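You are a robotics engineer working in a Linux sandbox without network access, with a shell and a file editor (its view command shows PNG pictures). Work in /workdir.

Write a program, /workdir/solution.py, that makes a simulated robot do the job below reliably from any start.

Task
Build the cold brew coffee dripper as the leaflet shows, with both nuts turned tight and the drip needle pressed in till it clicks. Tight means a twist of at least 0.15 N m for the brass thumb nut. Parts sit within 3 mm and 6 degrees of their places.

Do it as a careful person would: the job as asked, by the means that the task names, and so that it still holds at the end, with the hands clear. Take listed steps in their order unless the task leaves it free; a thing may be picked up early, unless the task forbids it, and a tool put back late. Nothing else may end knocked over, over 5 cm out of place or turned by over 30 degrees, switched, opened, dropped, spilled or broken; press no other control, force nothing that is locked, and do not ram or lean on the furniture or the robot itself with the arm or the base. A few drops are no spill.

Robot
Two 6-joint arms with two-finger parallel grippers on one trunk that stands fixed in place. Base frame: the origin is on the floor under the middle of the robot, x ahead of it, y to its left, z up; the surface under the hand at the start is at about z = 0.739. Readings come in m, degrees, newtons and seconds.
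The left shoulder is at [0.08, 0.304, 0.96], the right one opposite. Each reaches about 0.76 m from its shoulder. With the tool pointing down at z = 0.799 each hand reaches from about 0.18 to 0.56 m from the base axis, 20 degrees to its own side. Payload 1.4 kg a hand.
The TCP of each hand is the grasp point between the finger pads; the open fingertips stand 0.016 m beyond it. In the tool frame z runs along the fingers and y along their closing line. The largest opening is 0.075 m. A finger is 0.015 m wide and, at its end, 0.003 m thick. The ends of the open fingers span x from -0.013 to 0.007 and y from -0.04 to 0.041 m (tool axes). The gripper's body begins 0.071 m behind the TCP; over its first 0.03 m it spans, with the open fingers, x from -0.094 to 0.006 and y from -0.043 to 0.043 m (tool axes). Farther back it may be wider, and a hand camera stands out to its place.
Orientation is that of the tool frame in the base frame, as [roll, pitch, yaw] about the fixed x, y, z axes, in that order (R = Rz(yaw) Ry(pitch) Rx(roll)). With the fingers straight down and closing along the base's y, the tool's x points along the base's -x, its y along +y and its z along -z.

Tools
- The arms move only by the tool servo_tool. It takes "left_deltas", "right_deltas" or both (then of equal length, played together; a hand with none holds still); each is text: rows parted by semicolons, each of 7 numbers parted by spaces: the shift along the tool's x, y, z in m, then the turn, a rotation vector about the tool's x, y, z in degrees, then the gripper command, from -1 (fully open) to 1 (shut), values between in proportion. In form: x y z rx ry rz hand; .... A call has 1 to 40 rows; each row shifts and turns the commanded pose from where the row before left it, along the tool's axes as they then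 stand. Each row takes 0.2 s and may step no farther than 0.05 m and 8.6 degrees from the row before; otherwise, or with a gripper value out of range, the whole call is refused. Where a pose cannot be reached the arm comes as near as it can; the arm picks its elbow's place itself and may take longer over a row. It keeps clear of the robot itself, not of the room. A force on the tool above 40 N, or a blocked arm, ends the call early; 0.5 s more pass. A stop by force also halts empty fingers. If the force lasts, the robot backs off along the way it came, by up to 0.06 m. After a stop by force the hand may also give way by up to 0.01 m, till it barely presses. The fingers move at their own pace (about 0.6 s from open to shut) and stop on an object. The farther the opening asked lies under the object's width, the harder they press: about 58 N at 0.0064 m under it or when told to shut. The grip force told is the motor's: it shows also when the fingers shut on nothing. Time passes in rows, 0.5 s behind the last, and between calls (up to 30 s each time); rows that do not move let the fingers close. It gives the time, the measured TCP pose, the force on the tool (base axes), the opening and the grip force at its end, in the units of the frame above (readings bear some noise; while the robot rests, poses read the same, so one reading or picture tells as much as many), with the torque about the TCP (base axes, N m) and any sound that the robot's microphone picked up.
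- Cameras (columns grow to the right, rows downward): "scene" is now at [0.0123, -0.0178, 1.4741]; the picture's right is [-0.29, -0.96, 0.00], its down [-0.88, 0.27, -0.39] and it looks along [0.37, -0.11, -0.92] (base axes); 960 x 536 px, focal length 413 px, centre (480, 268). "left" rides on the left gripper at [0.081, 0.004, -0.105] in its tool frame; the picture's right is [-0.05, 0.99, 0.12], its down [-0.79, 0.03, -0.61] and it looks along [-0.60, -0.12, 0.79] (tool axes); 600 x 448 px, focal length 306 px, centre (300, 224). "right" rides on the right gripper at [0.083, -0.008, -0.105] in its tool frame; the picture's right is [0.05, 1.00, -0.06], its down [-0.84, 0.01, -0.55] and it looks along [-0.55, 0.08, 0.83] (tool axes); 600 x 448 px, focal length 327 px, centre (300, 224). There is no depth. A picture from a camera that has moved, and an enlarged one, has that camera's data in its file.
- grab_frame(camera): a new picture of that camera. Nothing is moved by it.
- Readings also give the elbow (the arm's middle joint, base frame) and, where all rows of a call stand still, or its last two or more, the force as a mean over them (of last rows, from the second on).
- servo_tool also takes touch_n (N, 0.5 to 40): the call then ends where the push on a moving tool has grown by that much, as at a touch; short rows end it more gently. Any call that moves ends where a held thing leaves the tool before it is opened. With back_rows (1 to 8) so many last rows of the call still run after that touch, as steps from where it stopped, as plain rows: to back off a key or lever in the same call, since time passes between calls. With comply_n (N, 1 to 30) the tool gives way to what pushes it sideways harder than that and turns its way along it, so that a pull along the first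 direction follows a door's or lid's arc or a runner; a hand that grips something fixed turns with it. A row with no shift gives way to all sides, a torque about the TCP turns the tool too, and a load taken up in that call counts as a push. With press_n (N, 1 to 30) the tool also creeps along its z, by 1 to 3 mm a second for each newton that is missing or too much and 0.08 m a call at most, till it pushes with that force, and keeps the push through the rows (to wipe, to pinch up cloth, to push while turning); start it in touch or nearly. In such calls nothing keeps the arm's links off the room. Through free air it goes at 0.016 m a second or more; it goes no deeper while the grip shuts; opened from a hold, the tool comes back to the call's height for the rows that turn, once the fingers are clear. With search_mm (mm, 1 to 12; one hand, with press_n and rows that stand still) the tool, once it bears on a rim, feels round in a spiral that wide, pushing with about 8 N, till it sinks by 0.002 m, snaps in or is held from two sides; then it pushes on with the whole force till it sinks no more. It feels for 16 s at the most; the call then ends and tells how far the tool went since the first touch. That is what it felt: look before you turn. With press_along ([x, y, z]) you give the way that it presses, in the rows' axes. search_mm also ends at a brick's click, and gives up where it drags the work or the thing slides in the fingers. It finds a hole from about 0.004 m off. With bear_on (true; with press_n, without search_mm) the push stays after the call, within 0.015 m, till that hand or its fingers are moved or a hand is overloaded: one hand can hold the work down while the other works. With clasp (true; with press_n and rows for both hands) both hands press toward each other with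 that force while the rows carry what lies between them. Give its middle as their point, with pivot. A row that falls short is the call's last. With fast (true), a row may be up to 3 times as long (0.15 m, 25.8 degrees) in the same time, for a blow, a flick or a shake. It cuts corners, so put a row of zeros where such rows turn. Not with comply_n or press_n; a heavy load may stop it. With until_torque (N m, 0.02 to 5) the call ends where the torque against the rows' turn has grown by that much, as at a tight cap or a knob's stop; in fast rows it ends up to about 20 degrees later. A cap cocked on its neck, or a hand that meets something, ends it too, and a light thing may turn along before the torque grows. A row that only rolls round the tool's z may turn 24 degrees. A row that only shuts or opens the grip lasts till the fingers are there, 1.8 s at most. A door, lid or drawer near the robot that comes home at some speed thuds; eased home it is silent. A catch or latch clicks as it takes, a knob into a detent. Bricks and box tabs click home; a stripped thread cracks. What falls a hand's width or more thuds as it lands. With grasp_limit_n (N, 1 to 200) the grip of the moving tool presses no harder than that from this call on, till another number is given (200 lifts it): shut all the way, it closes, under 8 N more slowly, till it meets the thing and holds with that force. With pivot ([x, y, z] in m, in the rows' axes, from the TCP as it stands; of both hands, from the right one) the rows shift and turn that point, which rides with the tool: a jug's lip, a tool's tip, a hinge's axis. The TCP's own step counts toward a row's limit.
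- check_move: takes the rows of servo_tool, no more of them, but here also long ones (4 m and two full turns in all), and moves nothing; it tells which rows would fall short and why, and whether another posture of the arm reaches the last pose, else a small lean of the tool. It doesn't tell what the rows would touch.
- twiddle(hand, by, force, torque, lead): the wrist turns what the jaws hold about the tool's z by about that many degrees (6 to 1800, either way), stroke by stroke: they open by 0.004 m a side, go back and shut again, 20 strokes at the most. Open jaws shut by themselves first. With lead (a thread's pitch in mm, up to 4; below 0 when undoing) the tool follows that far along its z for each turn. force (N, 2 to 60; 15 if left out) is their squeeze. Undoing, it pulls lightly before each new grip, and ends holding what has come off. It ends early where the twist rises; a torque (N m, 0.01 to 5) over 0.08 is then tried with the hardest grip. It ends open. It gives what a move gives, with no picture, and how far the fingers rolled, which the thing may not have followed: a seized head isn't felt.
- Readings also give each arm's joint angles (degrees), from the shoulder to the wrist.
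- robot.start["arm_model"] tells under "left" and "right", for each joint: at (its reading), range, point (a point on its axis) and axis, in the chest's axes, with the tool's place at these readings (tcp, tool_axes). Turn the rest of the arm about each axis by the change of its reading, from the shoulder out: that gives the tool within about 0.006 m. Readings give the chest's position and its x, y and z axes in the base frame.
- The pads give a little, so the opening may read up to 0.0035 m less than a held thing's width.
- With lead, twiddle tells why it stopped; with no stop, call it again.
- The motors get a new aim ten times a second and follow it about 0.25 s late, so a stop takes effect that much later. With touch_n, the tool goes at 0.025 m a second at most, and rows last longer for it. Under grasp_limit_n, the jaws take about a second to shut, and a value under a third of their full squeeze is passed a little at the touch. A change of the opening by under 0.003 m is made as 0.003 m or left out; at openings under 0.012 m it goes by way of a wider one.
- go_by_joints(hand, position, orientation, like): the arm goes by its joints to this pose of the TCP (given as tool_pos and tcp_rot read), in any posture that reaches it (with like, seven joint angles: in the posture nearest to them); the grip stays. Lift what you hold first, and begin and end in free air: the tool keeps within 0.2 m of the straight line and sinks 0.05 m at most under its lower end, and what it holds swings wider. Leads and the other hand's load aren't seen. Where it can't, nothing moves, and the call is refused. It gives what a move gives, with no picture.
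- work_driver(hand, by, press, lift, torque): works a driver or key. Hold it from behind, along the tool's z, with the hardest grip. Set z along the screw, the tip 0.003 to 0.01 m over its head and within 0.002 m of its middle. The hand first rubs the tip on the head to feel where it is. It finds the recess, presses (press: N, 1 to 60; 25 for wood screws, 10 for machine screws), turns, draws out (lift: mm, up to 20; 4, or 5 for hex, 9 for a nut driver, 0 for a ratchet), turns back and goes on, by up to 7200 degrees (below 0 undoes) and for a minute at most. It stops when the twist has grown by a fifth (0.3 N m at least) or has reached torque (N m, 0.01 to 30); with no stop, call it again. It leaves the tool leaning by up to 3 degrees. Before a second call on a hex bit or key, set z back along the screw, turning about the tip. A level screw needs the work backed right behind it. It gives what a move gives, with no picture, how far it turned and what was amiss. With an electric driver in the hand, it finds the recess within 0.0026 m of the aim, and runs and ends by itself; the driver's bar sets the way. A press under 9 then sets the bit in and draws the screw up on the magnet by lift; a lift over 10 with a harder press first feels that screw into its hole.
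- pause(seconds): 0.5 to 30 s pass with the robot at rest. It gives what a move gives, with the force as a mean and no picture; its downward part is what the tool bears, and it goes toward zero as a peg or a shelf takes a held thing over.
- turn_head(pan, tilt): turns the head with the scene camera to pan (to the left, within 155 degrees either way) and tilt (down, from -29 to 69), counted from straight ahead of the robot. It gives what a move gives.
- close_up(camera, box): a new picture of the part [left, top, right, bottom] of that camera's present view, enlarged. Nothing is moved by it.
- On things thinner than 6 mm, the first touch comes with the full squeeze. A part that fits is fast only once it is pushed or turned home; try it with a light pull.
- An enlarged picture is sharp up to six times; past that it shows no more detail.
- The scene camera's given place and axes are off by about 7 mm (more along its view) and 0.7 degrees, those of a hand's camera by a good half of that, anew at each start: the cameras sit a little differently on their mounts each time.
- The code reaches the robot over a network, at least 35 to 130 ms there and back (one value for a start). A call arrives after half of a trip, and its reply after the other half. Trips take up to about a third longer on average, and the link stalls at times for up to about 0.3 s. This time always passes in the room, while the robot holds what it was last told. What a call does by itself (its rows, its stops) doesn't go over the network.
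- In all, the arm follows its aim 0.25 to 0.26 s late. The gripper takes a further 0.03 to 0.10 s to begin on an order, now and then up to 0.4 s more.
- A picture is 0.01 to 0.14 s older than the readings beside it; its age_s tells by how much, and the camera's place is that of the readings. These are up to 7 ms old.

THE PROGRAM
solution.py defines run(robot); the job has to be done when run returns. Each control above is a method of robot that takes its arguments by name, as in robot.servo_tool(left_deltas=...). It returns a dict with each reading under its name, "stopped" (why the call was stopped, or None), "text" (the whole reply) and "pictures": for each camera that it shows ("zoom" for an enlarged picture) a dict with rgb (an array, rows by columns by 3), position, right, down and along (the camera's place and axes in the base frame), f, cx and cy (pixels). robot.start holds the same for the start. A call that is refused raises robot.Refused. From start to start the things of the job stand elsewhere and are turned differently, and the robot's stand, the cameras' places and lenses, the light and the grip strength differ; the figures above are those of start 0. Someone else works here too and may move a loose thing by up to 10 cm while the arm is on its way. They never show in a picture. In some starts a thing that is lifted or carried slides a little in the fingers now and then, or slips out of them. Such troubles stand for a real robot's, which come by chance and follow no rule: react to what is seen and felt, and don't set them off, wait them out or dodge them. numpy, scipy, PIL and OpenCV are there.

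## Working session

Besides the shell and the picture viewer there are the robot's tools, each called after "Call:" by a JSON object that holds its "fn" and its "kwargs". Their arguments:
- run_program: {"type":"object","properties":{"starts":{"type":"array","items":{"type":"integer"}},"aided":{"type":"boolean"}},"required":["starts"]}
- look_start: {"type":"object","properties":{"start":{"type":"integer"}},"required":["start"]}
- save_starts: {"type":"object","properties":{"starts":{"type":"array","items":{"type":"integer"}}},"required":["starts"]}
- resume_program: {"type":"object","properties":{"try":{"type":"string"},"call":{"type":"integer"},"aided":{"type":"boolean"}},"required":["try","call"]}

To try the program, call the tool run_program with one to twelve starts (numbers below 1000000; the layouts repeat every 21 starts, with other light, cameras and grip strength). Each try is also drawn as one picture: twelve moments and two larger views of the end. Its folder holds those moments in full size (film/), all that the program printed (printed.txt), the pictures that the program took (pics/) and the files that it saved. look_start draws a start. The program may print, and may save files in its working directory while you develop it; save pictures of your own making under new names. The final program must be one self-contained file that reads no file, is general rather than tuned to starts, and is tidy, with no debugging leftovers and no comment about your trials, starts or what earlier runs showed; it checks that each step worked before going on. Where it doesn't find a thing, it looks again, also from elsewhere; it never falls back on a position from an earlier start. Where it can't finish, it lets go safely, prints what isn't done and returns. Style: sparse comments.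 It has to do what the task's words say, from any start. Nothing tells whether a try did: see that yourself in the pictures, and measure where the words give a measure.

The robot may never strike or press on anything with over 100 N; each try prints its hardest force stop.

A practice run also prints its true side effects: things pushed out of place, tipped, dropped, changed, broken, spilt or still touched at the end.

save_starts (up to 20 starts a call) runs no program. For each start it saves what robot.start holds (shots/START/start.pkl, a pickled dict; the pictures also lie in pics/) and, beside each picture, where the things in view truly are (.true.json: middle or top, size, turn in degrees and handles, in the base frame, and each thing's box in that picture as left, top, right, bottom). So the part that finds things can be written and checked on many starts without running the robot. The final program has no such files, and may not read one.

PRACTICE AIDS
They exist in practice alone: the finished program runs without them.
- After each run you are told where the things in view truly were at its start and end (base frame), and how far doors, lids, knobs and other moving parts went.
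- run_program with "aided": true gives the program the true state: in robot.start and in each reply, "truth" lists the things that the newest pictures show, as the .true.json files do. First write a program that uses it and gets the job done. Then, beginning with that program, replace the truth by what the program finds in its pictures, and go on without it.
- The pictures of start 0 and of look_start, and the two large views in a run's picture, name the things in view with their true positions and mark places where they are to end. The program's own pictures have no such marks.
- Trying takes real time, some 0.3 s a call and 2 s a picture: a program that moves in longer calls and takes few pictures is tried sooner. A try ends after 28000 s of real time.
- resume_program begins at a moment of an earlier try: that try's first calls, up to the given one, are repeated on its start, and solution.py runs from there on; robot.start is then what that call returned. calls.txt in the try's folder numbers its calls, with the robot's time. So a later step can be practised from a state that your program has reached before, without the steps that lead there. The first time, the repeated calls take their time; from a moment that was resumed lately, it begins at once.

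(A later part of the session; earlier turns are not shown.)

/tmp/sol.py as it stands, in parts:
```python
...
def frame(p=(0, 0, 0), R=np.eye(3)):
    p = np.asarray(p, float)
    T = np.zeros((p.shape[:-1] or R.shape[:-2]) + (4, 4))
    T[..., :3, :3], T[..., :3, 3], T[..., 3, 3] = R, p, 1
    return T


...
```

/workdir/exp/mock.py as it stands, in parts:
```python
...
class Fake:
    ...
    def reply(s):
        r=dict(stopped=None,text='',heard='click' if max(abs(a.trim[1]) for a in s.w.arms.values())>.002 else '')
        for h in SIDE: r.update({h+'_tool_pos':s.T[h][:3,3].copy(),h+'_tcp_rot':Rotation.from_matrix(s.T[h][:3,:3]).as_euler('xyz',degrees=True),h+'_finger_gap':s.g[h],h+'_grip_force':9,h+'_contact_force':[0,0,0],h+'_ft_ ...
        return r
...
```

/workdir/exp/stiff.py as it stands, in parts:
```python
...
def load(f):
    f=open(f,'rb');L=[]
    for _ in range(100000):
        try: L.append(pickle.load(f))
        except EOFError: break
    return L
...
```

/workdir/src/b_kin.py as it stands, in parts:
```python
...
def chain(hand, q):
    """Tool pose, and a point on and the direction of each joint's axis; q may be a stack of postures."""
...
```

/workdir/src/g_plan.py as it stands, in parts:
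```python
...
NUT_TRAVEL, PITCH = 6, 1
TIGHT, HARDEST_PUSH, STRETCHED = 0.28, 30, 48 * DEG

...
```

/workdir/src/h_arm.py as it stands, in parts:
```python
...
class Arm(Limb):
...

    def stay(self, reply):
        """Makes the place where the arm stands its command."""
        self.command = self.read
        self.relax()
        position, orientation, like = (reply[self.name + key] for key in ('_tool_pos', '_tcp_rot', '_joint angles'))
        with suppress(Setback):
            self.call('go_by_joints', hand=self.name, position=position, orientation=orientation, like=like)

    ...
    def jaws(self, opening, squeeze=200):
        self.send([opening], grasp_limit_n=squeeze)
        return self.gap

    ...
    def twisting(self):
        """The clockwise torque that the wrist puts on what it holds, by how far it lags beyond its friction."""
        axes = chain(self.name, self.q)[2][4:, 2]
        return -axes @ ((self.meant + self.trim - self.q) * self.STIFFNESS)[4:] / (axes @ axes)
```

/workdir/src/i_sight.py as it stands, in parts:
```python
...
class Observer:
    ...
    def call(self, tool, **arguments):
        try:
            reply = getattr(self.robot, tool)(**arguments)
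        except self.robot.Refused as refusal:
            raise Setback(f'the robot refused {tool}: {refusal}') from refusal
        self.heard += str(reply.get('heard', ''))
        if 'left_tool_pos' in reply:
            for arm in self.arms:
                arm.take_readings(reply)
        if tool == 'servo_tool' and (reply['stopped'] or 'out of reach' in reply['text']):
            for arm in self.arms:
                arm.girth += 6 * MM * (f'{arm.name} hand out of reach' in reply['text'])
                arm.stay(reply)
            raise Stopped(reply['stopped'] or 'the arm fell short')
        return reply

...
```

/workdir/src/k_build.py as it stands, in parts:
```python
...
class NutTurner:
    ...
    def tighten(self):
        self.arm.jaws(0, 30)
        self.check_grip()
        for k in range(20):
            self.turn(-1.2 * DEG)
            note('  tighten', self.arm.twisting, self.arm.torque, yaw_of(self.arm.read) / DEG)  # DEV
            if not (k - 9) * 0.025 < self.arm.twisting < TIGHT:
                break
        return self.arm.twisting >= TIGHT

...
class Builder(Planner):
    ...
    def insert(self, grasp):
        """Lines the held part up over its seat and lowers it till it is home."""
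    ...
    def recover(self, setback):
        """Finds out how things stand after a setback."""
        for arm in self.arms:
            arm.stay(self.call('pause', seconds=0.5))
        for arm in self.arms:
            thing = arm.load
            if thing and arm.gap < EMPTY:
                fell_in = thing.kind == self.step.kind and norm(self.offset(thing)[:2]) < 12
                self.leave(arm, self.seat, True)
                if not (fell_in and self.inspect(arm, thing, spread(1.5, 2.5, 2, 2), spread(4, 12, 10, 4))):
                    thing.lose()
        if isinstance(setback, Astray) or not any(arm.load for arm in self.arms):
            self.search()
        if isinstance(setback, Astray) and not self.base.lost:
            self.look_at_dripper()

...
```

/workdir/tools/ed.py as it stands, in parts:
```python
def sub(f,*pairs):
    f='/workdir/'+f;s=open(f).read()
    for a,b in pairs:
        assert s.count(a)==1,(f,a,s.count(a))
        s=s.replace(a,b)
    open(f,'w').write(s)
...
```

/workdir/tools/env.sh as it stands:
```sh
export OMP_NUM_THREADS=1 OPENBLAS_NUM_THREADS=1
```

```bash
cd /workdir && . tools/env.sh && cat > exp/jl.py <<'E'
import sys,pickle,numpy as np
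f=open(sys.argv[1]+'/log.pkl','rb');a,b=int(sys.argv[2]),int(sys.argv[3]);h=sys.argv[4]
while True:
    try: n,name,kw,d=pickle.load(f)
    except EOFError: break
    if a<=n<=b and h+'_tool_pos' in d:
        rows=kw.get(h+'_deltas','').count(';')+1
        print(n,name[:6],rows,{k:v for k,v in kw.items() if 'deltas' not in k and k not in('like','position','orientation')},d[h+'_tool_pos'],d[h+'_tcp_rot'],d[h+'_joint angles'],d[h+'_contact_force'],d[h+'_ft_torque'],d[h+'_finger_gap'],d[h+'_grip_force'],(d['stopped'] or '')[:30])
E
python exp/jl.py runs/040_start320 506 532 right; python exp/jl.py runs/040_start320 619 628 right;  python exp/jl.py runs/040_start320 584 590 right
```

```text
506 servo_ 11 {'fast': True, 'until_torque': 0.16} [0.4301, -0.1214, 0.9845] [177.2, 14.1, 138.4] [25.0, 28.0, 0.0, 67.4, 76.2, 101.7, 65.3] [-7.8, -4.8, -0.3] [0.08, -0.01, 0.1] 0.0226 16.5 
507 servo_ 12 {'fast': True} [0.4375, -0.128, 0.9853] [-178.0, 19.6, -81.1] [22.8, 28.9, 0.0, 66.0, 78.2, 71.5, -74.6] [7.5, 3.2, 3.0] [-0.05, 0.03, -0.05] 0.0406 0.0 
508 servo_ 19 {'fast': True, 'until_torque': 0.12, 'grasp_limit_n': 12} [0.4331, -0.1285, 0.9855] [178.1, 19.4, -137.6] [23.3, 23.6, 0.0, 74.4, 64.2, 81.9, -18.1] [-7.7, -3.3, 0.4] [-0.01, -0.08, -0.03] 0.022 11.5 stopped in row 9 (right hand):
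509 go_by_ 1 {'hand': 'left'} [0.4334, -0.1285, 0.9858] [178.2, 19.5, -136.8] [23.3, 23.6, 0.0, 74.3, 64.3, 81.8, -18.8] [-7.0, -2.8, -0.3] [0.0, -0.07, -0.07] 0.022 11.1 
510 go_by_ 1 {'hand': 'right'} [0.4333, -0.1285, 0.9859] [178.3, 19.5, -136.9] [23.4, 23.6, 0.0, 74.3, 64.3, 81.9, -18.8] [1.9, 1.1, 1.2] [-0.03, 0.03, 0.05] 0.022 10.3 
511 servo_ 1 {'grasp_limit_n': 30} [0.4332, -0.1285, 0.9859] [178.3, 19.5, -136.9] [23.4, 23.6, 0.0, 74.3, 64.3, 81.9, -18.8] [2.7, 0.9, 1.7] [-0.01, -0.02, 0.03] 0.0217 26.7 
512 servo_ 2 {} [0.4334, -0.1287, 0.9858] [178.1, 19.4, -138.5] [23.3, 23.6, 0.0, 74.4, 64.1, 82.2, -17.2] [4.1, 1.4, 2.3] [-0.01, 0.08, 0.14] 0.0217 27.0 
513 servo_ 2 {} [0.4334, -0.1282, 0.9855] [178.1, 19.5, -139.5] [23.4, 23.4, 0.0, 74.7, 63.7, 82.5, -16.3] [4.6, 1.4, 2.0] [0.05, 0.1, 0.18] 0.0217 26.3 
514 servo_ 2 {} [0.4336, -0.1284, 0.9857] [177.9, 19.4, -140.3] [23.4, 23.5, 0.0, 74.5, 63.8, 82.6, -15.5] [3.0, 0.6, 1.9] [0.01, 0.05, 0.18] 0.0217 26.8 
515 servo_ 2 {} [0.4333, -0.1285, 0.9857] [177.9, 19.5, -141.3] [23.4, 23.3, 0.0, 74.8, 63.5, 82.9, -14.5] [-7.5, -3.3, -0.5] [0.01, -0.04, 0.25] 0.0217 26.9 
516 servo_ 2 {} [0.4333, -0.1287, 0.9858] [177.8, 19.5, -142.6] [23.3, 23.3, 0.0, 74.9, 63.5, 83.2, -13.3] [-8.3, -3.8, -0.5] [0.04, -0.05, 0.28] 0.0217 26.3 
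517 servo_ 2 {} [0.4323, -0.1275, 0.986] [177.8, 19.5, -143.5] [23.5, 23.0, 0.0, 75.2, 63.2, 83.6, -12.3] [7.8, 2.8, 3.8] [0.01, 0.08, 0.29] 0.0217 26.4 
518 servo_ 2 {} [0.4326, -0.1284, 0.9858] [177.7, 19.4, -144.8] [23.4, 23.1, 0.0, 75.1, 63.2, 83.9, -11.2] [-7.5, -4.3, 0.3] [0.04, -0.04, 0.25] 0.0217 26.6 
519 servo_ 2 {} [0.4323, -0.1279, 0.986] [177.6, 19.4, -146.0] [23.5, 23.1, 0.0, 75.1, 63.2, 84.2, -9.9] [-8.1, -4.7, 0.7] [0.04, -0.07, 0.33] 0.0217 26.5 
520 servo_ 2 {} [0.4327, -0.1277, 0.9863] [177.5, 19.2, -147.2] [23.5, 23.2, 0.0, 74.8, 63.3, 84.5, -8.8] [-8.6, -4.8, 0.5] [0.03, -0.03, 0.34] 0.0217 27.2 
521 servo_ 2 {} [0.4324, -0.1279, 0.9865] [177.6, 19.3, -148.2] [23.6, 23.0, 0.0, 75.1, 63.1, 84.9, -7.8] [3.9, 1.2, 0.8] [-0.01, 0.1, 0.37] 0.0217 26.8 
522 servo_ 2 {} [0.4326, -0.1277, 0.9865] [177.5, 19.1, -149.2] [23.6, 23.2, 0.0, 74.8, 63.3, 85.1, -6.9] [-8.3, -3.3, -1.0] [-0.04, 0.0, 0.32] 0.0217 26.7 
523 servo_ 2 {} [0.4321, -0.1277, 0.9864] [177.5, 19.2, -150.5] [23.7, 22.9, 0.0, 75.3, 63.0, 85.6, -5.6] [5.7, 2.0, 3.5] [-0.02, 0.1, 0.35] 0.0217 25.8 
524 servo_ 2 {} [0.4322, -0.1272, 0.9864] [177.5, 19.1, -151.6] [23.7, 23.1, 0.0, 75.0, 63.1, 85.9, -4.5] [-4.2, -2.2, 0.2] [-0.01, 0.01, 0.42] 0.0217 26.6 
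525 servo_ 2 {} [0.4325, -0.1275, 0.9865] [177.4, 18.9, -152.8] [23.7, 23.2, 0.0, 74.8, 63.2, 86.3, -3.3] [-4.9, -2.4, -3.8] [-0.02, 0.01, 0.36] 0.0217 27.0 
526 servo_ 2 {} [0.4324, -0.1271, 0.9863] [177.4, 18.9, -153.9] [23.8, 23.2, 0.0, 74.9, 63.2, 86.6, -2.2] [-1.9, -2.0, -1.3] [0.01, 0.03, 0.43] 0.0217 26.6 
527 servo_ 2 {} [0.4324, -0.1275, 0.9864] [177.3, 18.8, -154.9] [23.7, 23.1, 0.0, 74.9, 63.2, 86.8, -1.3] [2.5, 0.2, 2.4] [-0.04, 0.07, 0.45] 0.0217 26.0 
528 servo_ 2 {} [0.4324, -0.1273, 0.9864] [177.3, 18.9, -155.9] [23.8, 23.0, 0.0, 75.1, 63.1, 87.1, -0.3] [3.2, 0.6, 2.0] [0.02, 0.06, 0.48] 0.0217 26.3 
529 servo_ 2 {} [0.4324, -0.1274, 0.9864] [177.2, 18.8, -157.3] [23.8, 23.0, 0.0, 75.1, 63.1, 87.5, 1.0] [2.1, 0.2, 1.7] [0.03, 0.04, 0.46] 0.0217 26.5 
530 servo_ 2 {} [0.4321, -0.1266, 0.9866] [177.2, 18.8, -158.5] [23.9, 23.0, 0.0, 75.0, 63.1, 88.0, 2.3] [2.2, -0.1, 0.9] [0.03, 0.0, 0.45] 0.0217 27.2 
531 servo_ 4 {} [0.432, -0.1263, 0.9865] [176.9, 18.7, -159.1] [23.9, 23.0, 0.0, 75.0, 63.1, 87.9, 2.8] [1.1, 0.8, 1.1] [0.05, 0.03, 0.07] 0.0406 0.1 
532 servo_ 8 {'fast': True} [0.4369, -0.1277, 0.9853] [-177.9, 19.7, -82.0] [22.8, 28.5, 0.0, 66.7, 77.5, 71.5, -73.6] [3.6, 1.6, 2.5] [-0.04, -0.01, -0.06] 0.0406 0.1 
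619 servo_ 7 {} [0.4369, -0.1266, 0.9859] [-177.6, 19.8, -81.1] [22.9, 28.5, 0.0, 66.5, 77.6, 71.4, -74.4] [8.1, 4.8, 2.5] [-0.04, 0.05, 0.07] 0.0403 0.0 
620 servo_ 19 {'fast': True, 'until_torque': 0.12, 'grasp_limit_n': 12} [0.4301, -0.1212, 0.9851] [177.0, 14.2, 138.2] [25.1, 27.9, 0.0, 67.5, 76.2, 101.8, 65.6] [-7.4, -3.5, -1.1] [0.1, -0.06, 0.14] 0.022 9.8 
621 servo_ 12 {'fast': True} [0.4366, -0.1271, 0.9861] [-178.0, 19.6, -81.7] [22.9, 28.7, 0.0, 66.2, 78.0, 71.6, -73.9] [5.2, 2.9, 2.2] [-0.1, 0.1, -0.02] 0.0409 0.1 
622 servo_ 19 {'fast': True, 'until_torque': 0.12, 'grasp_limit_n': 12} [0.4338, -0.1298, 0.9861] [179.5, 19.7, -119.2] [23.0, 24.6, 0.0, 72.6, 67.3, 77.6, -36.2] [-7.5, -2.9, 0.6] [-0.07, -0.06, -0.06] 0.0226 13.3 stopped in row 8 (right hand):
623 go_by_ 1 {'hand': 'left'} [0.4335, -0.1299, 0.9861] [179.7, 19.8, -116.7] [23.0, 24.6, 0.0, 72.5, 67.7, 77.1, -38.6] [-8.3, -3.3, -0.9] [-0.02, -0.08, -0.07] 0.0226 13.3 
624 go_by_ 1 {'hand': 'right'} [0.4332, -0.1296, 0.9851] [179.4, 19.7, -118.5] [23.1, 24.5, 0.0, 72.9, 67.3, 77.5, -36.8] [6.3, 2.7, 2.7] [-0.03, 0.05, 0.07] 0.0226 13.2 
625 servo_ 1 {'grasp_limit_n': 30} [0.4336, -0.1293, 0.9858] [179.4, 19.8, -118.7] [23.1, 24.6, 0.0, 72.7, 67.3, 77.5, -36.6] [-8.2, -3.5, -0.8] [0.0, -0.03, 0.07] 0.0223 26.4 
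626 servo_ 2 {} [0.4341, -0.1307, 0.9853] [179.3, 19.6, -120.3] [22.9, 24.5, 0.0, 72.9, 67.0, 77.8, -35.2] [0.1, -0.1, -1.0] [0.01, 0.09, 0.12] 0.0223 27.0 
627 servo_ 4 {} [0.4337, -0.1308, 0.9851] [178.8, 19.6, -122.4] [22.9, 24.5, 0.0, 73.0, 66.9, 78.0, -33.3] [1.5, 0.1, 1.5] [0.0, 0.04, 0.08] 0.0412 0.0 
628 servo_ 6 {'fast': True} [0.4384, -0.1297, 0.985] [-178.2, 19.6, -84.4] [22.6, 28.6, 0.0, 66.6, 77.1, 71.9, -71.5] [6.0, 2.8, 3.3] [-0.08, 0.03, -0.06] 0.0412 0.0 
584 servo_ 7 {} [0.4377, -0.1284, 0.9844] [-178.1, 19.8, -82.0] [22.6, 28.8, 0.0, 66.4, 77.7, 71.3, -73.9] [8.4, 3.7, 3.3] [-0.1, -0.02, 0.05] 0.0403 0.1 
585 servo_ 19 {'fast': True, 'until_torque': 0.12, 'grasp_limit_n': 12} [0.4294, -0.1248, 0.9846] [176.7, 15.4, 164.9] [24.5, 25.4, 0.0, 71.7, 68.9, 97.1, 38.3] [5.5, 3.3, 3.9] [-0.08, 0.06, -0.06] 0.0226 13.5 stopped in row 16 (right hand)
586 go_by_ 1 {'hand': 'left'} [0.4297, -0.1248, 0.9847] [176.7, 15.5, 166.8] [24.5, 25.3, 0.0, 71.7, 68.6, 96.8, 36.4] [5.3, 2.8, 3.6] [-0.08, 0.06, -0.06] 0.0226 13.8 
587 go_by_ 1 {'hand': 'right'} [0.4298, -0.1241, 0.9847] [176.7, 15.5, 165.8] [24.6, 25.3, 0.0, 71.7, 68.6, 97.0, 37.5] [6.4, 2.6, 3.5] [-0.04, 0.02, 0.09] 0.0226 14.1 
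588 servo_ 1 {'grasp_limit_n': 30} [0.4302, -0.1245, 0.9846] [176.6, 15.5, 165.2] [24.5, 25.3, 0.0, 71.7, 68.6, 97.1, 37.9] [4.4, 0.1, 2.4] [-0.03, 0.02, 0.06] 0.0223 27.2 
589 servo_ 2 {} [0.4297, -0.1242, 0.9851] [176.6, 15.4, 163.9] [24.5, 25.4, 0.0, 71.5, 69.1, 97.3, 39.3] [1.1, 1.0, 0.2] [0.06, -0.03, 0.1] 0.0223 26.5 
590 servo_ 4 {} [0.4298, -0.1236, 0.9852] [176.4, 15.3, 162.6] [24.5, 25.4, 0.0, 71.4, 69.2, 97.4, 40.6] [-1.4, -0.7, -1.1] [0.01, -0.01, 0.07] 0.0403 0.0 
```

```bash
cd /workdir && cat src/e_world.py && grep -h '  back' runs/03[3-9]*/say.txt runs/040*/say.txt | cut -c1-70
```

```text
from d_fit import *


# ---------------------------------------------------------------- what is believed about the robot and the things

def spread(aside, up, tilt, turn):
    """Standard deviations of a pose, from mm and degrees."""
    return np.array([aside * MM, aside * MM, up * MM, tilt * DEG, tilt * DEG, turn * DEG])


class Belief:
    """One Gaussian over everything that is known only roughly."""

    def __init__(self):
        self.x, self.P = np.zeros(0), np.zeros((0, 0))

    def add(self, sigma, mean=0.0):
        k = len(self.x) + np.arange(len(sigma))
        self.x, self.P = np.r_[self.x, np.zeros(len(k)) + mean], np.pad(self.P, (0, len(k)))
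        self.loosen(k, sigma)
        return k

    def loosen(self, k, sigma):
        self.P[k, k] += np.square(sigma)

    def fade(self, k, sigma, keep=0.0):
        self.x[k] *= keep
        self.P[k] *= keep
        self.P[:, k] *= keep
        self.loosen(k, np.sqrt(1 - keep ** 2) * sigma)

    def factor(self, k):
        """L such that x + L z, with z of unit variance, has the right spread in the entries k."""
        k = k[np.diag(self.P)[k] > 1e-14]
        sigma = np.sqrt(np.diag(self.P)[k])
        gain, axes = np.linalg.eigh(self.P[np.ix_(k, k)] / np.outer(sigma, sigma))
        live = gain > 1e-8
        return self.P[:, k] / sigma @ axes[:, live] / np.sqrt(gain[live])

    def update(self, L, z, covariance):
        self.x = self.x + L @ z
        P = self.P - L @ (np.eye(len(z)) - covariance) @ L.T
        self.P = (P + P.T) / 2

    def slopes(self, function, L):
        return (np.array([function(self.x + 0.01 * way) for way in L.T]) - function(self.x)) * 100

    def impose(self, misses, entries):
        """Takes in that misses(x), which depends on these entries, is zero with unit variance."""
        L = self.factor(entries)
        slopes = self.slopes(misses, L)
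        covariance = np.linalg.inv(np.eye(len(slopes)) + slopes @ slopes.T)
        self.update(L, -covariance @ slopes @ misses(self.x), covariance)

    def tie(self, k, function, entries):
        """Has the so far independent entries k change as function(x), which depends on these other entries, does."""
        L = self.factor(entries)
        self.P -= L @ L.T
        L[k] = self.slopes(function, L).T
        self.P += L @ L.T


class Limb:
    """An arm's readings and how its true pose differs from them."""

    PLAY = np.array([0.1, 0.1, 0.1, 0.14, 0.12, 0.15]) * DEG
    BACKLASH = np.array([0.11, 0.05, 0.05, 0.05, 0.07, 0.06]) * DEG
    girth = 0.06

    def __init__(self, belief, name, start):
        self.belief, self.name = belief, name
        self.footing = belief.add(np.array([40, 6, 8, 0.3, 0.6, 1]) * spread(1, 1, 1, 1), (0, 0, 0, 0, -1.2 * DEG, 0))
        self.offsets = belief.add(np.array([1, 0.8, 1, 4.2, 3, 3]) * DEG)
        self.sag = belief.add(np.array([0, 0.6, 1.3, 2.5, 2, 0]) * DEG, np.array([0, 1.2, -0.6, 7, 13, 0]) * DEG)
        self.play = belief.add(self.PLAY)
        self.entries = np.r_[self.footing, self.offsets, self.sag, self.play]
        self.q, self.slack = None, np.zeros(6)
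        self.take_readings(start)
        belief.impose(lambda x: self.error_ahead(x).ravel() / (2 * MM), self.entries)
        self.mount = inv(self.read) @ Picture(start['pictures'][name]).told

    def take_readings(self, reply):
        roll, pitch, yaw = np.radians(reply[self.name + '_tcp_rot'])
        self.read = frame(reply[self.name + '_tool_pos'], rz(yaw) @ ry(pitch) @ rx(roll))
        self.gap, self.squeeze = (float(reply[self.name + key]) for key in ('_finger_gap', '_grip_force'))
        self.force, self.torque = (np.array(reply[self.name + key], float) for key in ('_contact_force', '_ft_torque'))
        q = inverse(self.name, self.read)
        if self.q is not None:
            moved = np.abs(q - self.q).sum()
            self.belief.fade(self.play, self.PLAY, np.exp(-moved / 2 - min(0.2, 30 * moved)))
            self.slack = np.clip(self.slack - (q - self.q), -self.BACKLASH, self.BACKLASH)
        self.q, self.levers = q, self.levers_at(q)

    def levers_at(self, q):
        """For these readings, the lever of the hand's weight on each joint and how the joints make up for the footing."""
        T, points, axes = chain(self.name, q + self.belief.x[self.offsets])
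        weight = (T @ (-0.044, 0, -0.11, 1))[..., None, :3]
        J = np.concatenate([np.cross(axes, shoulder(self.name) - points), axes], -1)
        return np.cross(weight - points, axes)[..., 2], np.linalg.solve(J @ np.swapaxes(J, -1, -2) + 1e-4 * np.eye(6), J)

    def error(self, levers, x=None):
        x = self.belief.x if x is None else x
        footing = levers[1] @ x[self.footing]
        footing /= np.maximum(1, np.linalg.norm(footing, axis=-1, keepdims=True) / 0.2)
        return x[self.offsets] + x[self.play] + x[self.sag] * levers[0] + footing + self.slack

    def error_ahead(self, x):
        """How far the TCP is misread straight ahead of the shoulder, where the readings are calibrated."""
        T = frame([(ahead, shoulder(self.name)[1], z) for ahead in (0.3, 0.4) for z in (0.78, 0.96)], TOOL_DOWN)
        q = self.posture(T)
        return (self.tool(q + self.error(self.levers_at(q), x)) - T)[:, :3, 3]

    def angles(self, x=None):
        return self.q + self.error(self.levers, x)

    def pose(self, x=None):
        return self.tool(self.angles(x))

    def tool(self, q):
        return forward(self.name, q)

    def posture(self, T):
        return inverse(self.name, T)

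    def angles_to_read(self, q, rounds=5):
        read = q - self.belief.x[self.offsets]
        for _ in range(rounds):
            read = q - self.error(self.levers_at(np.maximum(read, JOINT_LOW + 3 * DEG)))
        return read

    def leeway(self, q):
        return np.minimum(leeway(self.angles_to_read(q, 1)), leeway(q, 2 * DEG))

    def self_gap(self, q):
        """How far the robot reckons the hand's camera to be from the arm's own shoulder and upper arm."""
        T, points, _ = chain(self.name, self.angles_to_read(q, 1))
        lift, elbow = points[..., 1, :], points[..., 2, :]
        limb = np.concatenate([np.linspace(lift - 0.06 * UP, lift, 3), np.linspace(lift, elbow, 12)])
        return np.linalg.norm(limb - moved_balls(T, self.camera_balls)[..., -1, :3], axis=-1).min(0) - self.girth

    def way(self, a, b):
        return norm((a - b) * (0.4, 0.35, 0.3, 0.15, 0.15, 0.1))

    def subdivide(self, path, step, turn):
        """Postures along a joint path, at most this far apart at the tool."""
        postures = [path[:1]]
        for a, b in zip(path, path[1:]):
            T = forward(self.name, np.linspace(a, b, 9))
            strides = np.max([gap_between(A, B) for A, B in zip(T, T[1:])], 0) / (step, turn)
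            postures.append(np.linspace(a, b, 2 + int(8 * strides.max()))[1:])
        return np.vstack(postures)

    def balls(self, q=None, gap=None, load=np.zeros((0, 4))):
        T, points, axes = chain(self.name, self.angles() if q is None else q)
        gap = self.gap if gap is None else gap
        carried = np.vstack([hand_balls(round(gap / MM)), self.camera_balls, load])
        return np.concatenate([moved_balls(T, carried), link_balls(points, axes)], -2)

    @cached_property
    def camera_balls(self):
        return camera_balls(self.mount)

    def blockers(self, own_camera):
        T = self.pose()
        shapes = [(FINGERS[side], T @ frame((0, side * self.gap / 2, 0))) for side in FINGERS] + [(CARRIAGE, T)]
        if not own_camera:
            shapes.append((Shape(Balls(self.balls()[len(hand_balls(0)) - 5:] + (0, 0, 0, 0.004))), np.eye(4)))
        return shapes


class Thing:
    """Lies on the table, rests on another thing or is held by an arm, unless it is lost."""

    def __init__(self, world, kind):
        self.world, self.kind, self.shape = world, kind, SHAPES[kind]
        self.own = world.belief.add(np.zeros(6))
        self.parent = self.local = self.last = None
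        self.pivot, self.astray = np.eye(4), False

    def lose(self):
        self.last = self.last if self.lost else self.pose()
        self.parent, self.local, self.astray = None, None, True

    @property
    def lost(self):
        return self.local is None or (isinstance(self.parent, Thing) and self.parent.lost)

    def put(self, parent, local, sigma, pivot=np.eye(4)):
        """On another thing, local is given at nominal size. The spread applies about the pivot."""
        self.parent, self.local, self.pivot = parent, local, pivot
        self.world.belief.fade(self.own, sigma)

    def lay(self, T, sigma):
        """Has it lie by itself at this pose; the spread applies in level axes."""
        self.put(None, raised(T, -self.world.table), sigma, frame(self.shape.middle * (T[2, 2] < 0.5), T[:3, :3].T))

    def loosen(self, sigma):
        self.world.belief.loosen(self.own, sigma)

    def nominal(self, x=None):
        x = self.world.belief.x if x is None else x
        local = self.local
        if isinstance(self.parent, Thing):
            local = frame(local[:3, 3] * x[SCALE], local[:3, :3])
        return (self.parent.pose(x) if self.parent else frame((0, 0, x[TABLE]))) @ local

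    def pose(self, x=None):
        x = self.world.belief.x if x is None else x
        return self.nominal(x) @ self.pivot @ twist(x[self.own]) @ inv(self.pivot)

    def place(self, x=None):
        """Like pose, with the size in it."""
        return self.pose(x) @ scaled(self.world.size_of(self.kind, x))

    @property
    def entries(self):
        return np.r_[self.own, self.parent.entries if self.parent else TABLE]

    @property
    def position(self):
        return self.pose()[:3, 3]

    @property
    def middle(self):
        return apply(self.place(), self.shape.middle)

    @property
    def corners(self):
        return apply(self.place(), self.shape.corners)

    @property
    def fallen(self):
        return tilt_of(self.pose()) > 50 * DEG

    @property
    def held(self):
        return isinstance(self.parent, Limb)


SCALE, TABLE = 0, 1
KINDS = ['base', 'cup', 'beaker', 'funnel', 'long', 'long', 'shelf', 'shelf', 'amber', 'filter', 'dish', 'short',
         'short', 'nut', 'nut', 'flask', 'needle', 'lid', 'rack', 'rest', 'leaflet']
FITTINGS = ('rack', 'rest', 'leaflet')
TRUNK = Shape(Solid([(x, y, z) for x in (-200, 155) for y in (-420, 420) for z in (0, 905)]))
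JITTER = spread(0.15, 0.3, 0.01, 0.05)


class World:
    def __init__(self, start, limb=Limb):
        self.belief = Belief()
        self.belief.add([0.05], 1.0)
        self.belief.add([0.008], 0.741)
        self.mounts = {'scene': self.belief.add(spread(4.5, 10, 0.45, 0.45))}
        self.mounts.update({name: self.belief.add(spread(2.5, 5.6, 0.25, 0.25)) for name in SIDE})
        self.arms = {name: limb(self.belief, name, start) for name in SIDE}
        self.things = [Thing(self, kind) for kind in KINDS]
        self.rng = np.random.default_rng(0)
        self.table_edges, self.own_sizes = None, {'leaflet': 1.0, 'rest': 1.0}

    def inside_table(self, P):
        return -np.max(P[..., :2] @ self.table_edges[:, :2].T + self.table_edges[:, 2], -1)

    @property
    def scale(self):
        return self.belief.x[SCALE]

    @property
    def table(self):
        return self.belief.x[TABLE]

    def size_of(self, kind, x=None):
        return self.own_sizes.get(kind, (self.belief.x if x is None else x)[SCALE])

    def all(self, *kinds):
        return [t for t in self.things if t.kind in kinds]

    def one(self, kind):
        return self.all(kind)[0]

    def known(self, but=()):
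        return [t for t in self.things if not t.lost and t not in but]

    def loose(self):
        return [t for t in self.known() if t.parent is None]

    def camera(self, picture, x=None):
        x = self.belief.x if x is None else x
        T = picture.told @ twist(x[self.mounts[picture.camera]])
        arm = self.arms.get(picture.camera)
        return arm.pose(x) @ inv(arm.read) @ T if arm else T

    def bearing_on(self, picture):
        """The entries of the belief that bear on all that a picture shows."""
        arm = self.arms.get(picture.camera)
        return np.array([SCALE, TABLE, *self.mounts[picture.camera], *(arm.entries if arm else ())])

    def blockers(self, picture, but=(), x=None):
        """Whatever can hide something, each with the transform from the camera to it."""
        C, present = self.camera(picture, x), self.camera(picture)
        limbs = [pair for arm in self.arms.values() for pair in arm.blockers(arm.name == picture.camera)]
        return [(t.shape, np.linalg.inv(t.place(x)) @ C) for t in self.known(but)] + [(s, inv(T) @ present) for s, T in limbs]

    def fit(self, pictures, things):
        """Fits the things to the pictures; the belief stays as it is till the fit is accepted."""
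        entries = [t.entries for t in things] + [self.bearing_on(p) for p in pictures]
        L = self.belief.factor(np.unique(np.concatenate(entries)))
        mean, count = self.belief.x.copy(), L.shape[1]

        def model(z):
            x = mean + L @ z[:count]
            places = np.array([t.place(x) for t in things]) @ scaled(1 + 0.003 * z[count])
            jitters = z[count + 1:].reshape(-1, 6) * JITTER
            return np.array([inv(self.camera(p, x) @ twist(j)) @ places for p, j in zip(pictures, jitters)])

        views = [(p, self.blockers(p, things)) for p in pictures]
        fit = Fit(views, [t.shape for t in things], model, count + 1 + 6 * len(pictures))
        fit.factor = L
        fit.search(self.rng)
        fit.views = [(p, self.blockers(p, things, self.outcome(fit))) for p in pictures]
        fit.retrace()
        return fit.refine()

    def outcome(self, fit):
        return self.belief.x + fit.factor @ fit.x[:fit.factor.shape[1]]

    def accept(self, fit):
        count = fit.factor.shape[1]
        self.belief.update(fit.factor, fit.x[:count], np.linalg.inv(fit.information)[:count, :count])

    def fit_fingers(self, picture):
        """Finds how a hand's camera sits from the fingers in its picture."""
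        arm, mount = self.arms[picture.camera], self.mounts[picture.camera]
        L, mean = self.belief.factor(mount), self.belief.x.copy()

        def model(z):
            seat = inv(arm.read) @ picture.told @ twist((mean + L @ z[:6])[mount])
            return np.array([[inv(seat @ twist(z[6:] * spread(0.3, 0.3, 0.1, 0.1)))]])

        fits = [Fit([(picture, [])], [finger_outline(arm.name, arm.gap)], model, 12).search(self.rng).refine((3, 2, 1.5, 1))
                for _ in range(2)]
        fit = max(fits, key=Fit.support)
        fit.factor = L
        if fit.support()[0] > 0.6:
            self.accept(fit)
            arm.mount = inv(arm.read) @ picture.told @ twist(self.belief.x[mount])
            return True
        return False
510/834/1554   back -0.0253 [-0.07 -0.05 -0.09]
514/837/1569   back 0.00224 [-0.17 -0.05 -0.09]
518/841/1585   back 0.0371 [0.07 0.05 0.07]
632/1083/2184   back -0.0291 [0.01 0.1 -0.08]
451/762/1307   back -0.0506 [-0.1 -0.01 -0.06]
455/765/1321   back -0.00948 [-0.03 0. -0.04]
540/947/1761   back -0.0495 [0.05 0.21 -0.08]
453/749/1414   back -0.0154 [0.05 -0.06 -0.1 ]
457/752/1427   back 0.0377 [-0.04 0.02 -0.11]
461/755/1439   back -0.0927 [-0.03 0. -0.06]
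545/936/1937   back -0.0198 [0. 0.17 -0.11]
427/683/1196   back -0.0879 [-0.05 0.04 -0.07]
500/847/1624   back -0.0145 [0.05 0.08 -0.1 ]
504/850/1636   back -0.0214 [-0.07 0.05 -0.09]
428/739/1389   back -0.0778 [-0.09 -0.02 -0.06]
518/943/1994   back -0.0278 [-0.11 0.09 -0.15]
446/683/1272   back -0.0575 [-0.02 -0.01 -0.1 ]
536/864/1853   back -0.0567 [-0.09 0.05 -0.13]
540/867/1866   back -0.0137 [-0.06 0.12 -0.03]
431/647/1199   back -0.0713 [-0.02 0.07 -0.09]
435/650/1212   back 0.0206 [-0.05 0.04 -0.06]
629/982/1907   back -0.0539 [-0.04 -0.08 -0.09]
448/775/1665   back -0.0731 [0.01 0.04 -0.02]
541/983/2341   back -0.0373 [-0.06 0.11 -0.08]
481/799/1750   back 0.0215 [-0.04 0.04 -0.06]
485/802/1770   back -0.0693 [-0.11 0.04 -0.09]
610/1114/2870   back -0.055 [-0.05 -0.05 -0.09]
392/610/1225   back -0.0638 [0.03 0.12 -0.09]
396/613/1240   back -0.0566 [-0.03 0.08 -0.08]
531/873/1934   back -0.039 [-0.02 -0.05 -0.09]
```

```bash
cd /workdir && . tools/env.sh && cat tools/ed.py && python - <<'E'
import sys; sys.path.insert(0,'tools')
from ed import sub
sub('src/e_world.py',"""        roll, pitch, yaw = np.radians(reply[self.name + '_tcp_rot'])
        self.read = frame(reply[self.name + '_tool_pos'], rz(yaw) @ ry(pitch) @ rx(roll))
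""","""        self.told = [reply[self.name + key] for key in ('_tool_pos', '_tcp_rot', '_joint angles')]
        roll, pitch, yaw = np.radians(self.told[1])
        self.read = frame(self.told[0], rz(yaw) @ ry(pitch) @ rx(roll))
""")
sub('src/h_arm.py',"""    def stay(self, reply):""","""    def stay(self):""")
sub('src/h_arm.py',"""        position, orientation, like = (reply[self.name + key] for key in ('_tool_pos', '_tcp_rot', '_joint angles'))
""","""        position, orientation, like = self.told
""")
sub('src/i_sight.py',"arm.stay(reply)","arm.stay()")
sub('src/k_build.py',"""        for arm in self.arms:
            arm.stay(self.call('pause', seconds=0.5))
""","""        self.call('pause', seconds=0.5)
        for arm in self.arms:
            arm.stay()
""")
sub('src/h_arm.py','''        """The clockwise torque that the wrist puts on what it holds, by how far it lags beyond its friction."""
        axes = chain(self.name, self.q)[2][4:, 2]
        return -axes @ ((self.meant + self.trim - self.q) * self.STIFFNESS)[4:] / (axes @ axes)
''','''        """The clockwise torque on what is held: the mean of what the wrist's lag and the motors tell beyond friction."""
        axes = chain(self.name, self.q)[2][4:, 2]
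        by_lag = -axes @ ((self.meant + self.trim - self.q) * self.STIFFNESS)[4:] / (axes @ axes)
        return (by_lag + self.torque[2] - self.FRICTION[5] * self.STIFFNESS[5]) / 2
''')
sub('src/k_build.py',"self.arm.jaws(0, 30)","self.arm.jaws(0, 40)")
sub('src/g_plan.py',"TIGHT, HARDEST_PUSH, STRETCHED = 0.28,","TIGHT, HARDEST_PUSH, STRETCHED = 0.27,")
E
grep -n "stay(" -r src exp | head; cat exp/res.py; sed -n 1,200p exp/mock.py
```

```text
def sub(f,*pairs):
    f='/workdir/'+f;s=open(f).read()
    for a,b in pairs:
        assert s.count(a)==1,(f,a,s.count(a))
        s=s.replace(a,b)
    open(f,'w').write(s)
def cut(f,a,b,new):
    """replace from marker a up to (not including) marker b; b=None -> end"""
    f='/workdir/'+f;s=open(f).read();assert s.count(a)==1,(f,a,s.count(a));i=s.index(a);j=len(s) if b is None else s.index(b,i+1)
    open(f,'w').write(s[:i]+new+s[j:])
src/i_sight.py:32:                arm.stay(reply)
src/k_build.py:411:            arm.stay(self.call('pause', seconds=0.5))
src/h_arm.py:61:    def stay(self, reply):
exp/fallback_035.py:1661:                self.stay(reply)
exp/fallback_035.py:1664:    def stay(self, reply):
exp/res.py:9:        for a in job.arms: a.stay(robot.start)
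import sys; sys.path.insert(0,'/workdir/src')
from k_build import *
import dev, traceback
def resume(robot,f,n=None):
    robot=dev.Rec(robot);job=dev.restore('/workdir/runs/'+f+'.pkl',robot)
    if n:
        robot.n=n
        for a in job.arms: a.take_readings(robot.start);a.opening=a.gap
        for a in job.arms: a.stay(robot.start)
    return job
def steps(job,count):
    try:
        for _ in range(count): job.do_step()
        job.stand_back();dev.final(job)
    except Exception: note(traceback.format_exc());print(traceback.format_exc()[-600:])
"""Kinematic stand-in for the robot, with perfect sight: tests planning and routing."""
import sys; sys.path[:0]=['/workdir/exp','/workdir/tools','/workdir/src']
from mkw import *
from k_build import *
import dev,time,traceback
from scipy.spatial.transform import Rotation
class Fake:
    def __init__(s,w):
        s.w=w;s.T={h:a.read.copy() for h,a in w.arms.items()};s.g={h:.075 for h in SIDE};s.t=0;s.n=0;s.job=None;s.width=.024;s.low=9
    def true(s,h):
        a=s.w.arms[h];q=inverse(h,s.T[h]);return a.tool(q+a.error(a.levers_at(q)))
    def reply(s):
        r=dict(stopped=None,text='',heard='click' if max(abs(a.trim[1]) for a in s.w.arms.values())>.002 else '')
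        for h in SIDE: r.update({h+'_tool_pos':s.T[h][:3,3].copy(),h+'_tcp_rot':Rotation.from_matrix(s.T[h][:3,:3]).as_euler('xyz',degrees=True),h+'_finger_gap':s.g[h],h+'_grip_force':9,h+'_contact_force':[0,0,0],h+'_ft_torque':[0,0,0],h+'_joint angles':0})
        return r
    def servo_tool(s,**kw):
        s.n+=1;s.t+=.6
        if kw.get('grasp_limit_n')==12: return dict(s.reply(),stopped='torque')
        for h in SIDE:
            for row in kw[h+'_deltas'].split(';') if h+'_deltas' in kw else ():
                v=np.array(row.split(),float);assert norm(v[:3])<=.05 and norm(v[3:6])<=8.6*(3 if kw.get('fast') else 1) and abs(v[6])<=1
                s.T[h]=s.T[h]@frame(v[:3],rot(v[3:6]*DEG));s.g[h]=(1-v[6])*.0375;s.t+=.2
                if v[6]==1: s.g[h]=s.width-.001
        return s.reply()
    def go_by_joints(s,**kw): return s.reply()
    class Refused(Exception): pass
    def pause(s,**kw): return s.reply()
class Mock(Builder):
    def __init__(s,lay):
        w=s.world=true_world(lay);s.robot=Fake(w);s.arms=list(w.arms.values());s.heard='';s.setbacks=0
        for a in s.arms: a.__class__=Arm;a.levers=a.levers_at(a.q);a.squeeze=0;a.connect(s.call)
        s.base,s.built=w.one('base'),[];s.tower=Tower(s.base)
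        setup(s)
    def pictures(s,*a): return []
    close_up=pictures
    def sight(s,*a,**k): return True
    def take_hold(s,t,g): s.robot.width=g.width;return Builder.take_hold(s,t,g)
    def drag(s,t,arm,tool,way):
        T=t.pose();Builder.drag(s,t,arm,tool,way);r=(apply(tool,TIPS)-t.middle)[:2];rho=t.shape.reach*.55
        t.lay(frame(t.middle+way*.8,rz((r[0]*way[1]-r[1]*way[0])/(r@r+rho**2)*.7))@shifted(T,-t.middle),np.zeros(6));note('plan drag','%d,%d,%d'%(*t.middle[:2]/MM,np.arctan2(*t.pose()[1::-1,2])/DEG))
    def search(s):
        s.park(*s.arms)
        for t in s.world.things:
            if t.lost and t.last is not None: t.lay(t.last,np.zeros(6))
        if s.setbacks>2: raise KeyError('too many setbacks')
import os
def setup(j):
    w=j.world;dx=float(os.environ.get('DX',0))*MM;rng=np.random.default_rng(int(os.environ.get('SEED',0))+int(j.base.position[0]*1e5))
    for a in j.arms: w.belief.x[a.footing]=(dx,0,0,0,-1.2*DEG,0)
    for kind in os.environ.get('TOPPLE','').split():
        t=w.one(kind);S=toppled(kind,w.scale)
        for _ in range(300):
            T=frame((rng.uniform(.25,.62),rng.uniform(-.5,.5),w.table),rz(rng.uniform(0,7)))@S[rng.integers(len(S))]
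            P=apply(T,t.shape.skin*w.scale)
            if Room(w,j.arms[0],[t],True).gaps(with_radii(P,0.)).min()>.006 and w.inside_table(P).min()>0: break
        t.lay(T,np.zeros(6))
Arm.twisting=property(lambda s:.3)
def one(lay):
    dev.OUT=open(f'/tmp/mock_{lay}.txt','w');dev.checkpoint=lambda j:None;t0=time.time();j=Mock(lay);e=''
    try:
        for _ in STEPS: j.do_step()
        j.stand_back()
    except KeyError as x: e=str(x)
    except Setback as x: e=str(x)
    except Exception: e=traceback.format_exc()[-700:]
    txt=open(f'/tmp/mock_{lay}.txt').read().splitlines()
    return '%d built %d sim %.0f calls %d cpu %.0f %s'%(lay,len(j.built),j.robot.t,j.robot.n,time.time()-t0,e)+''.join('\n      '+l for l in dict.fromkeys(txt) if l.startswith(' plan') and 'home' not in l or 'SETBACK' in l or l.startswith(' plan') and float(l.split()[2])>9)
if __name__=='__main__':
    from multiprocessing import Pool
    with Pool(2) as P:
        for r in P.imap(one,[int(a) for a in sys.argv[1:]] or range(21)): print(r,flush=True)Traceback (most recent call last):
  File "<stdin>", line 3, in <module>
  File "/workdir/tools/ed.py", line 3, in sub
    for a,b in pairs:
        ^^^
ValueError: too many values to unpack (expected 2)
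```

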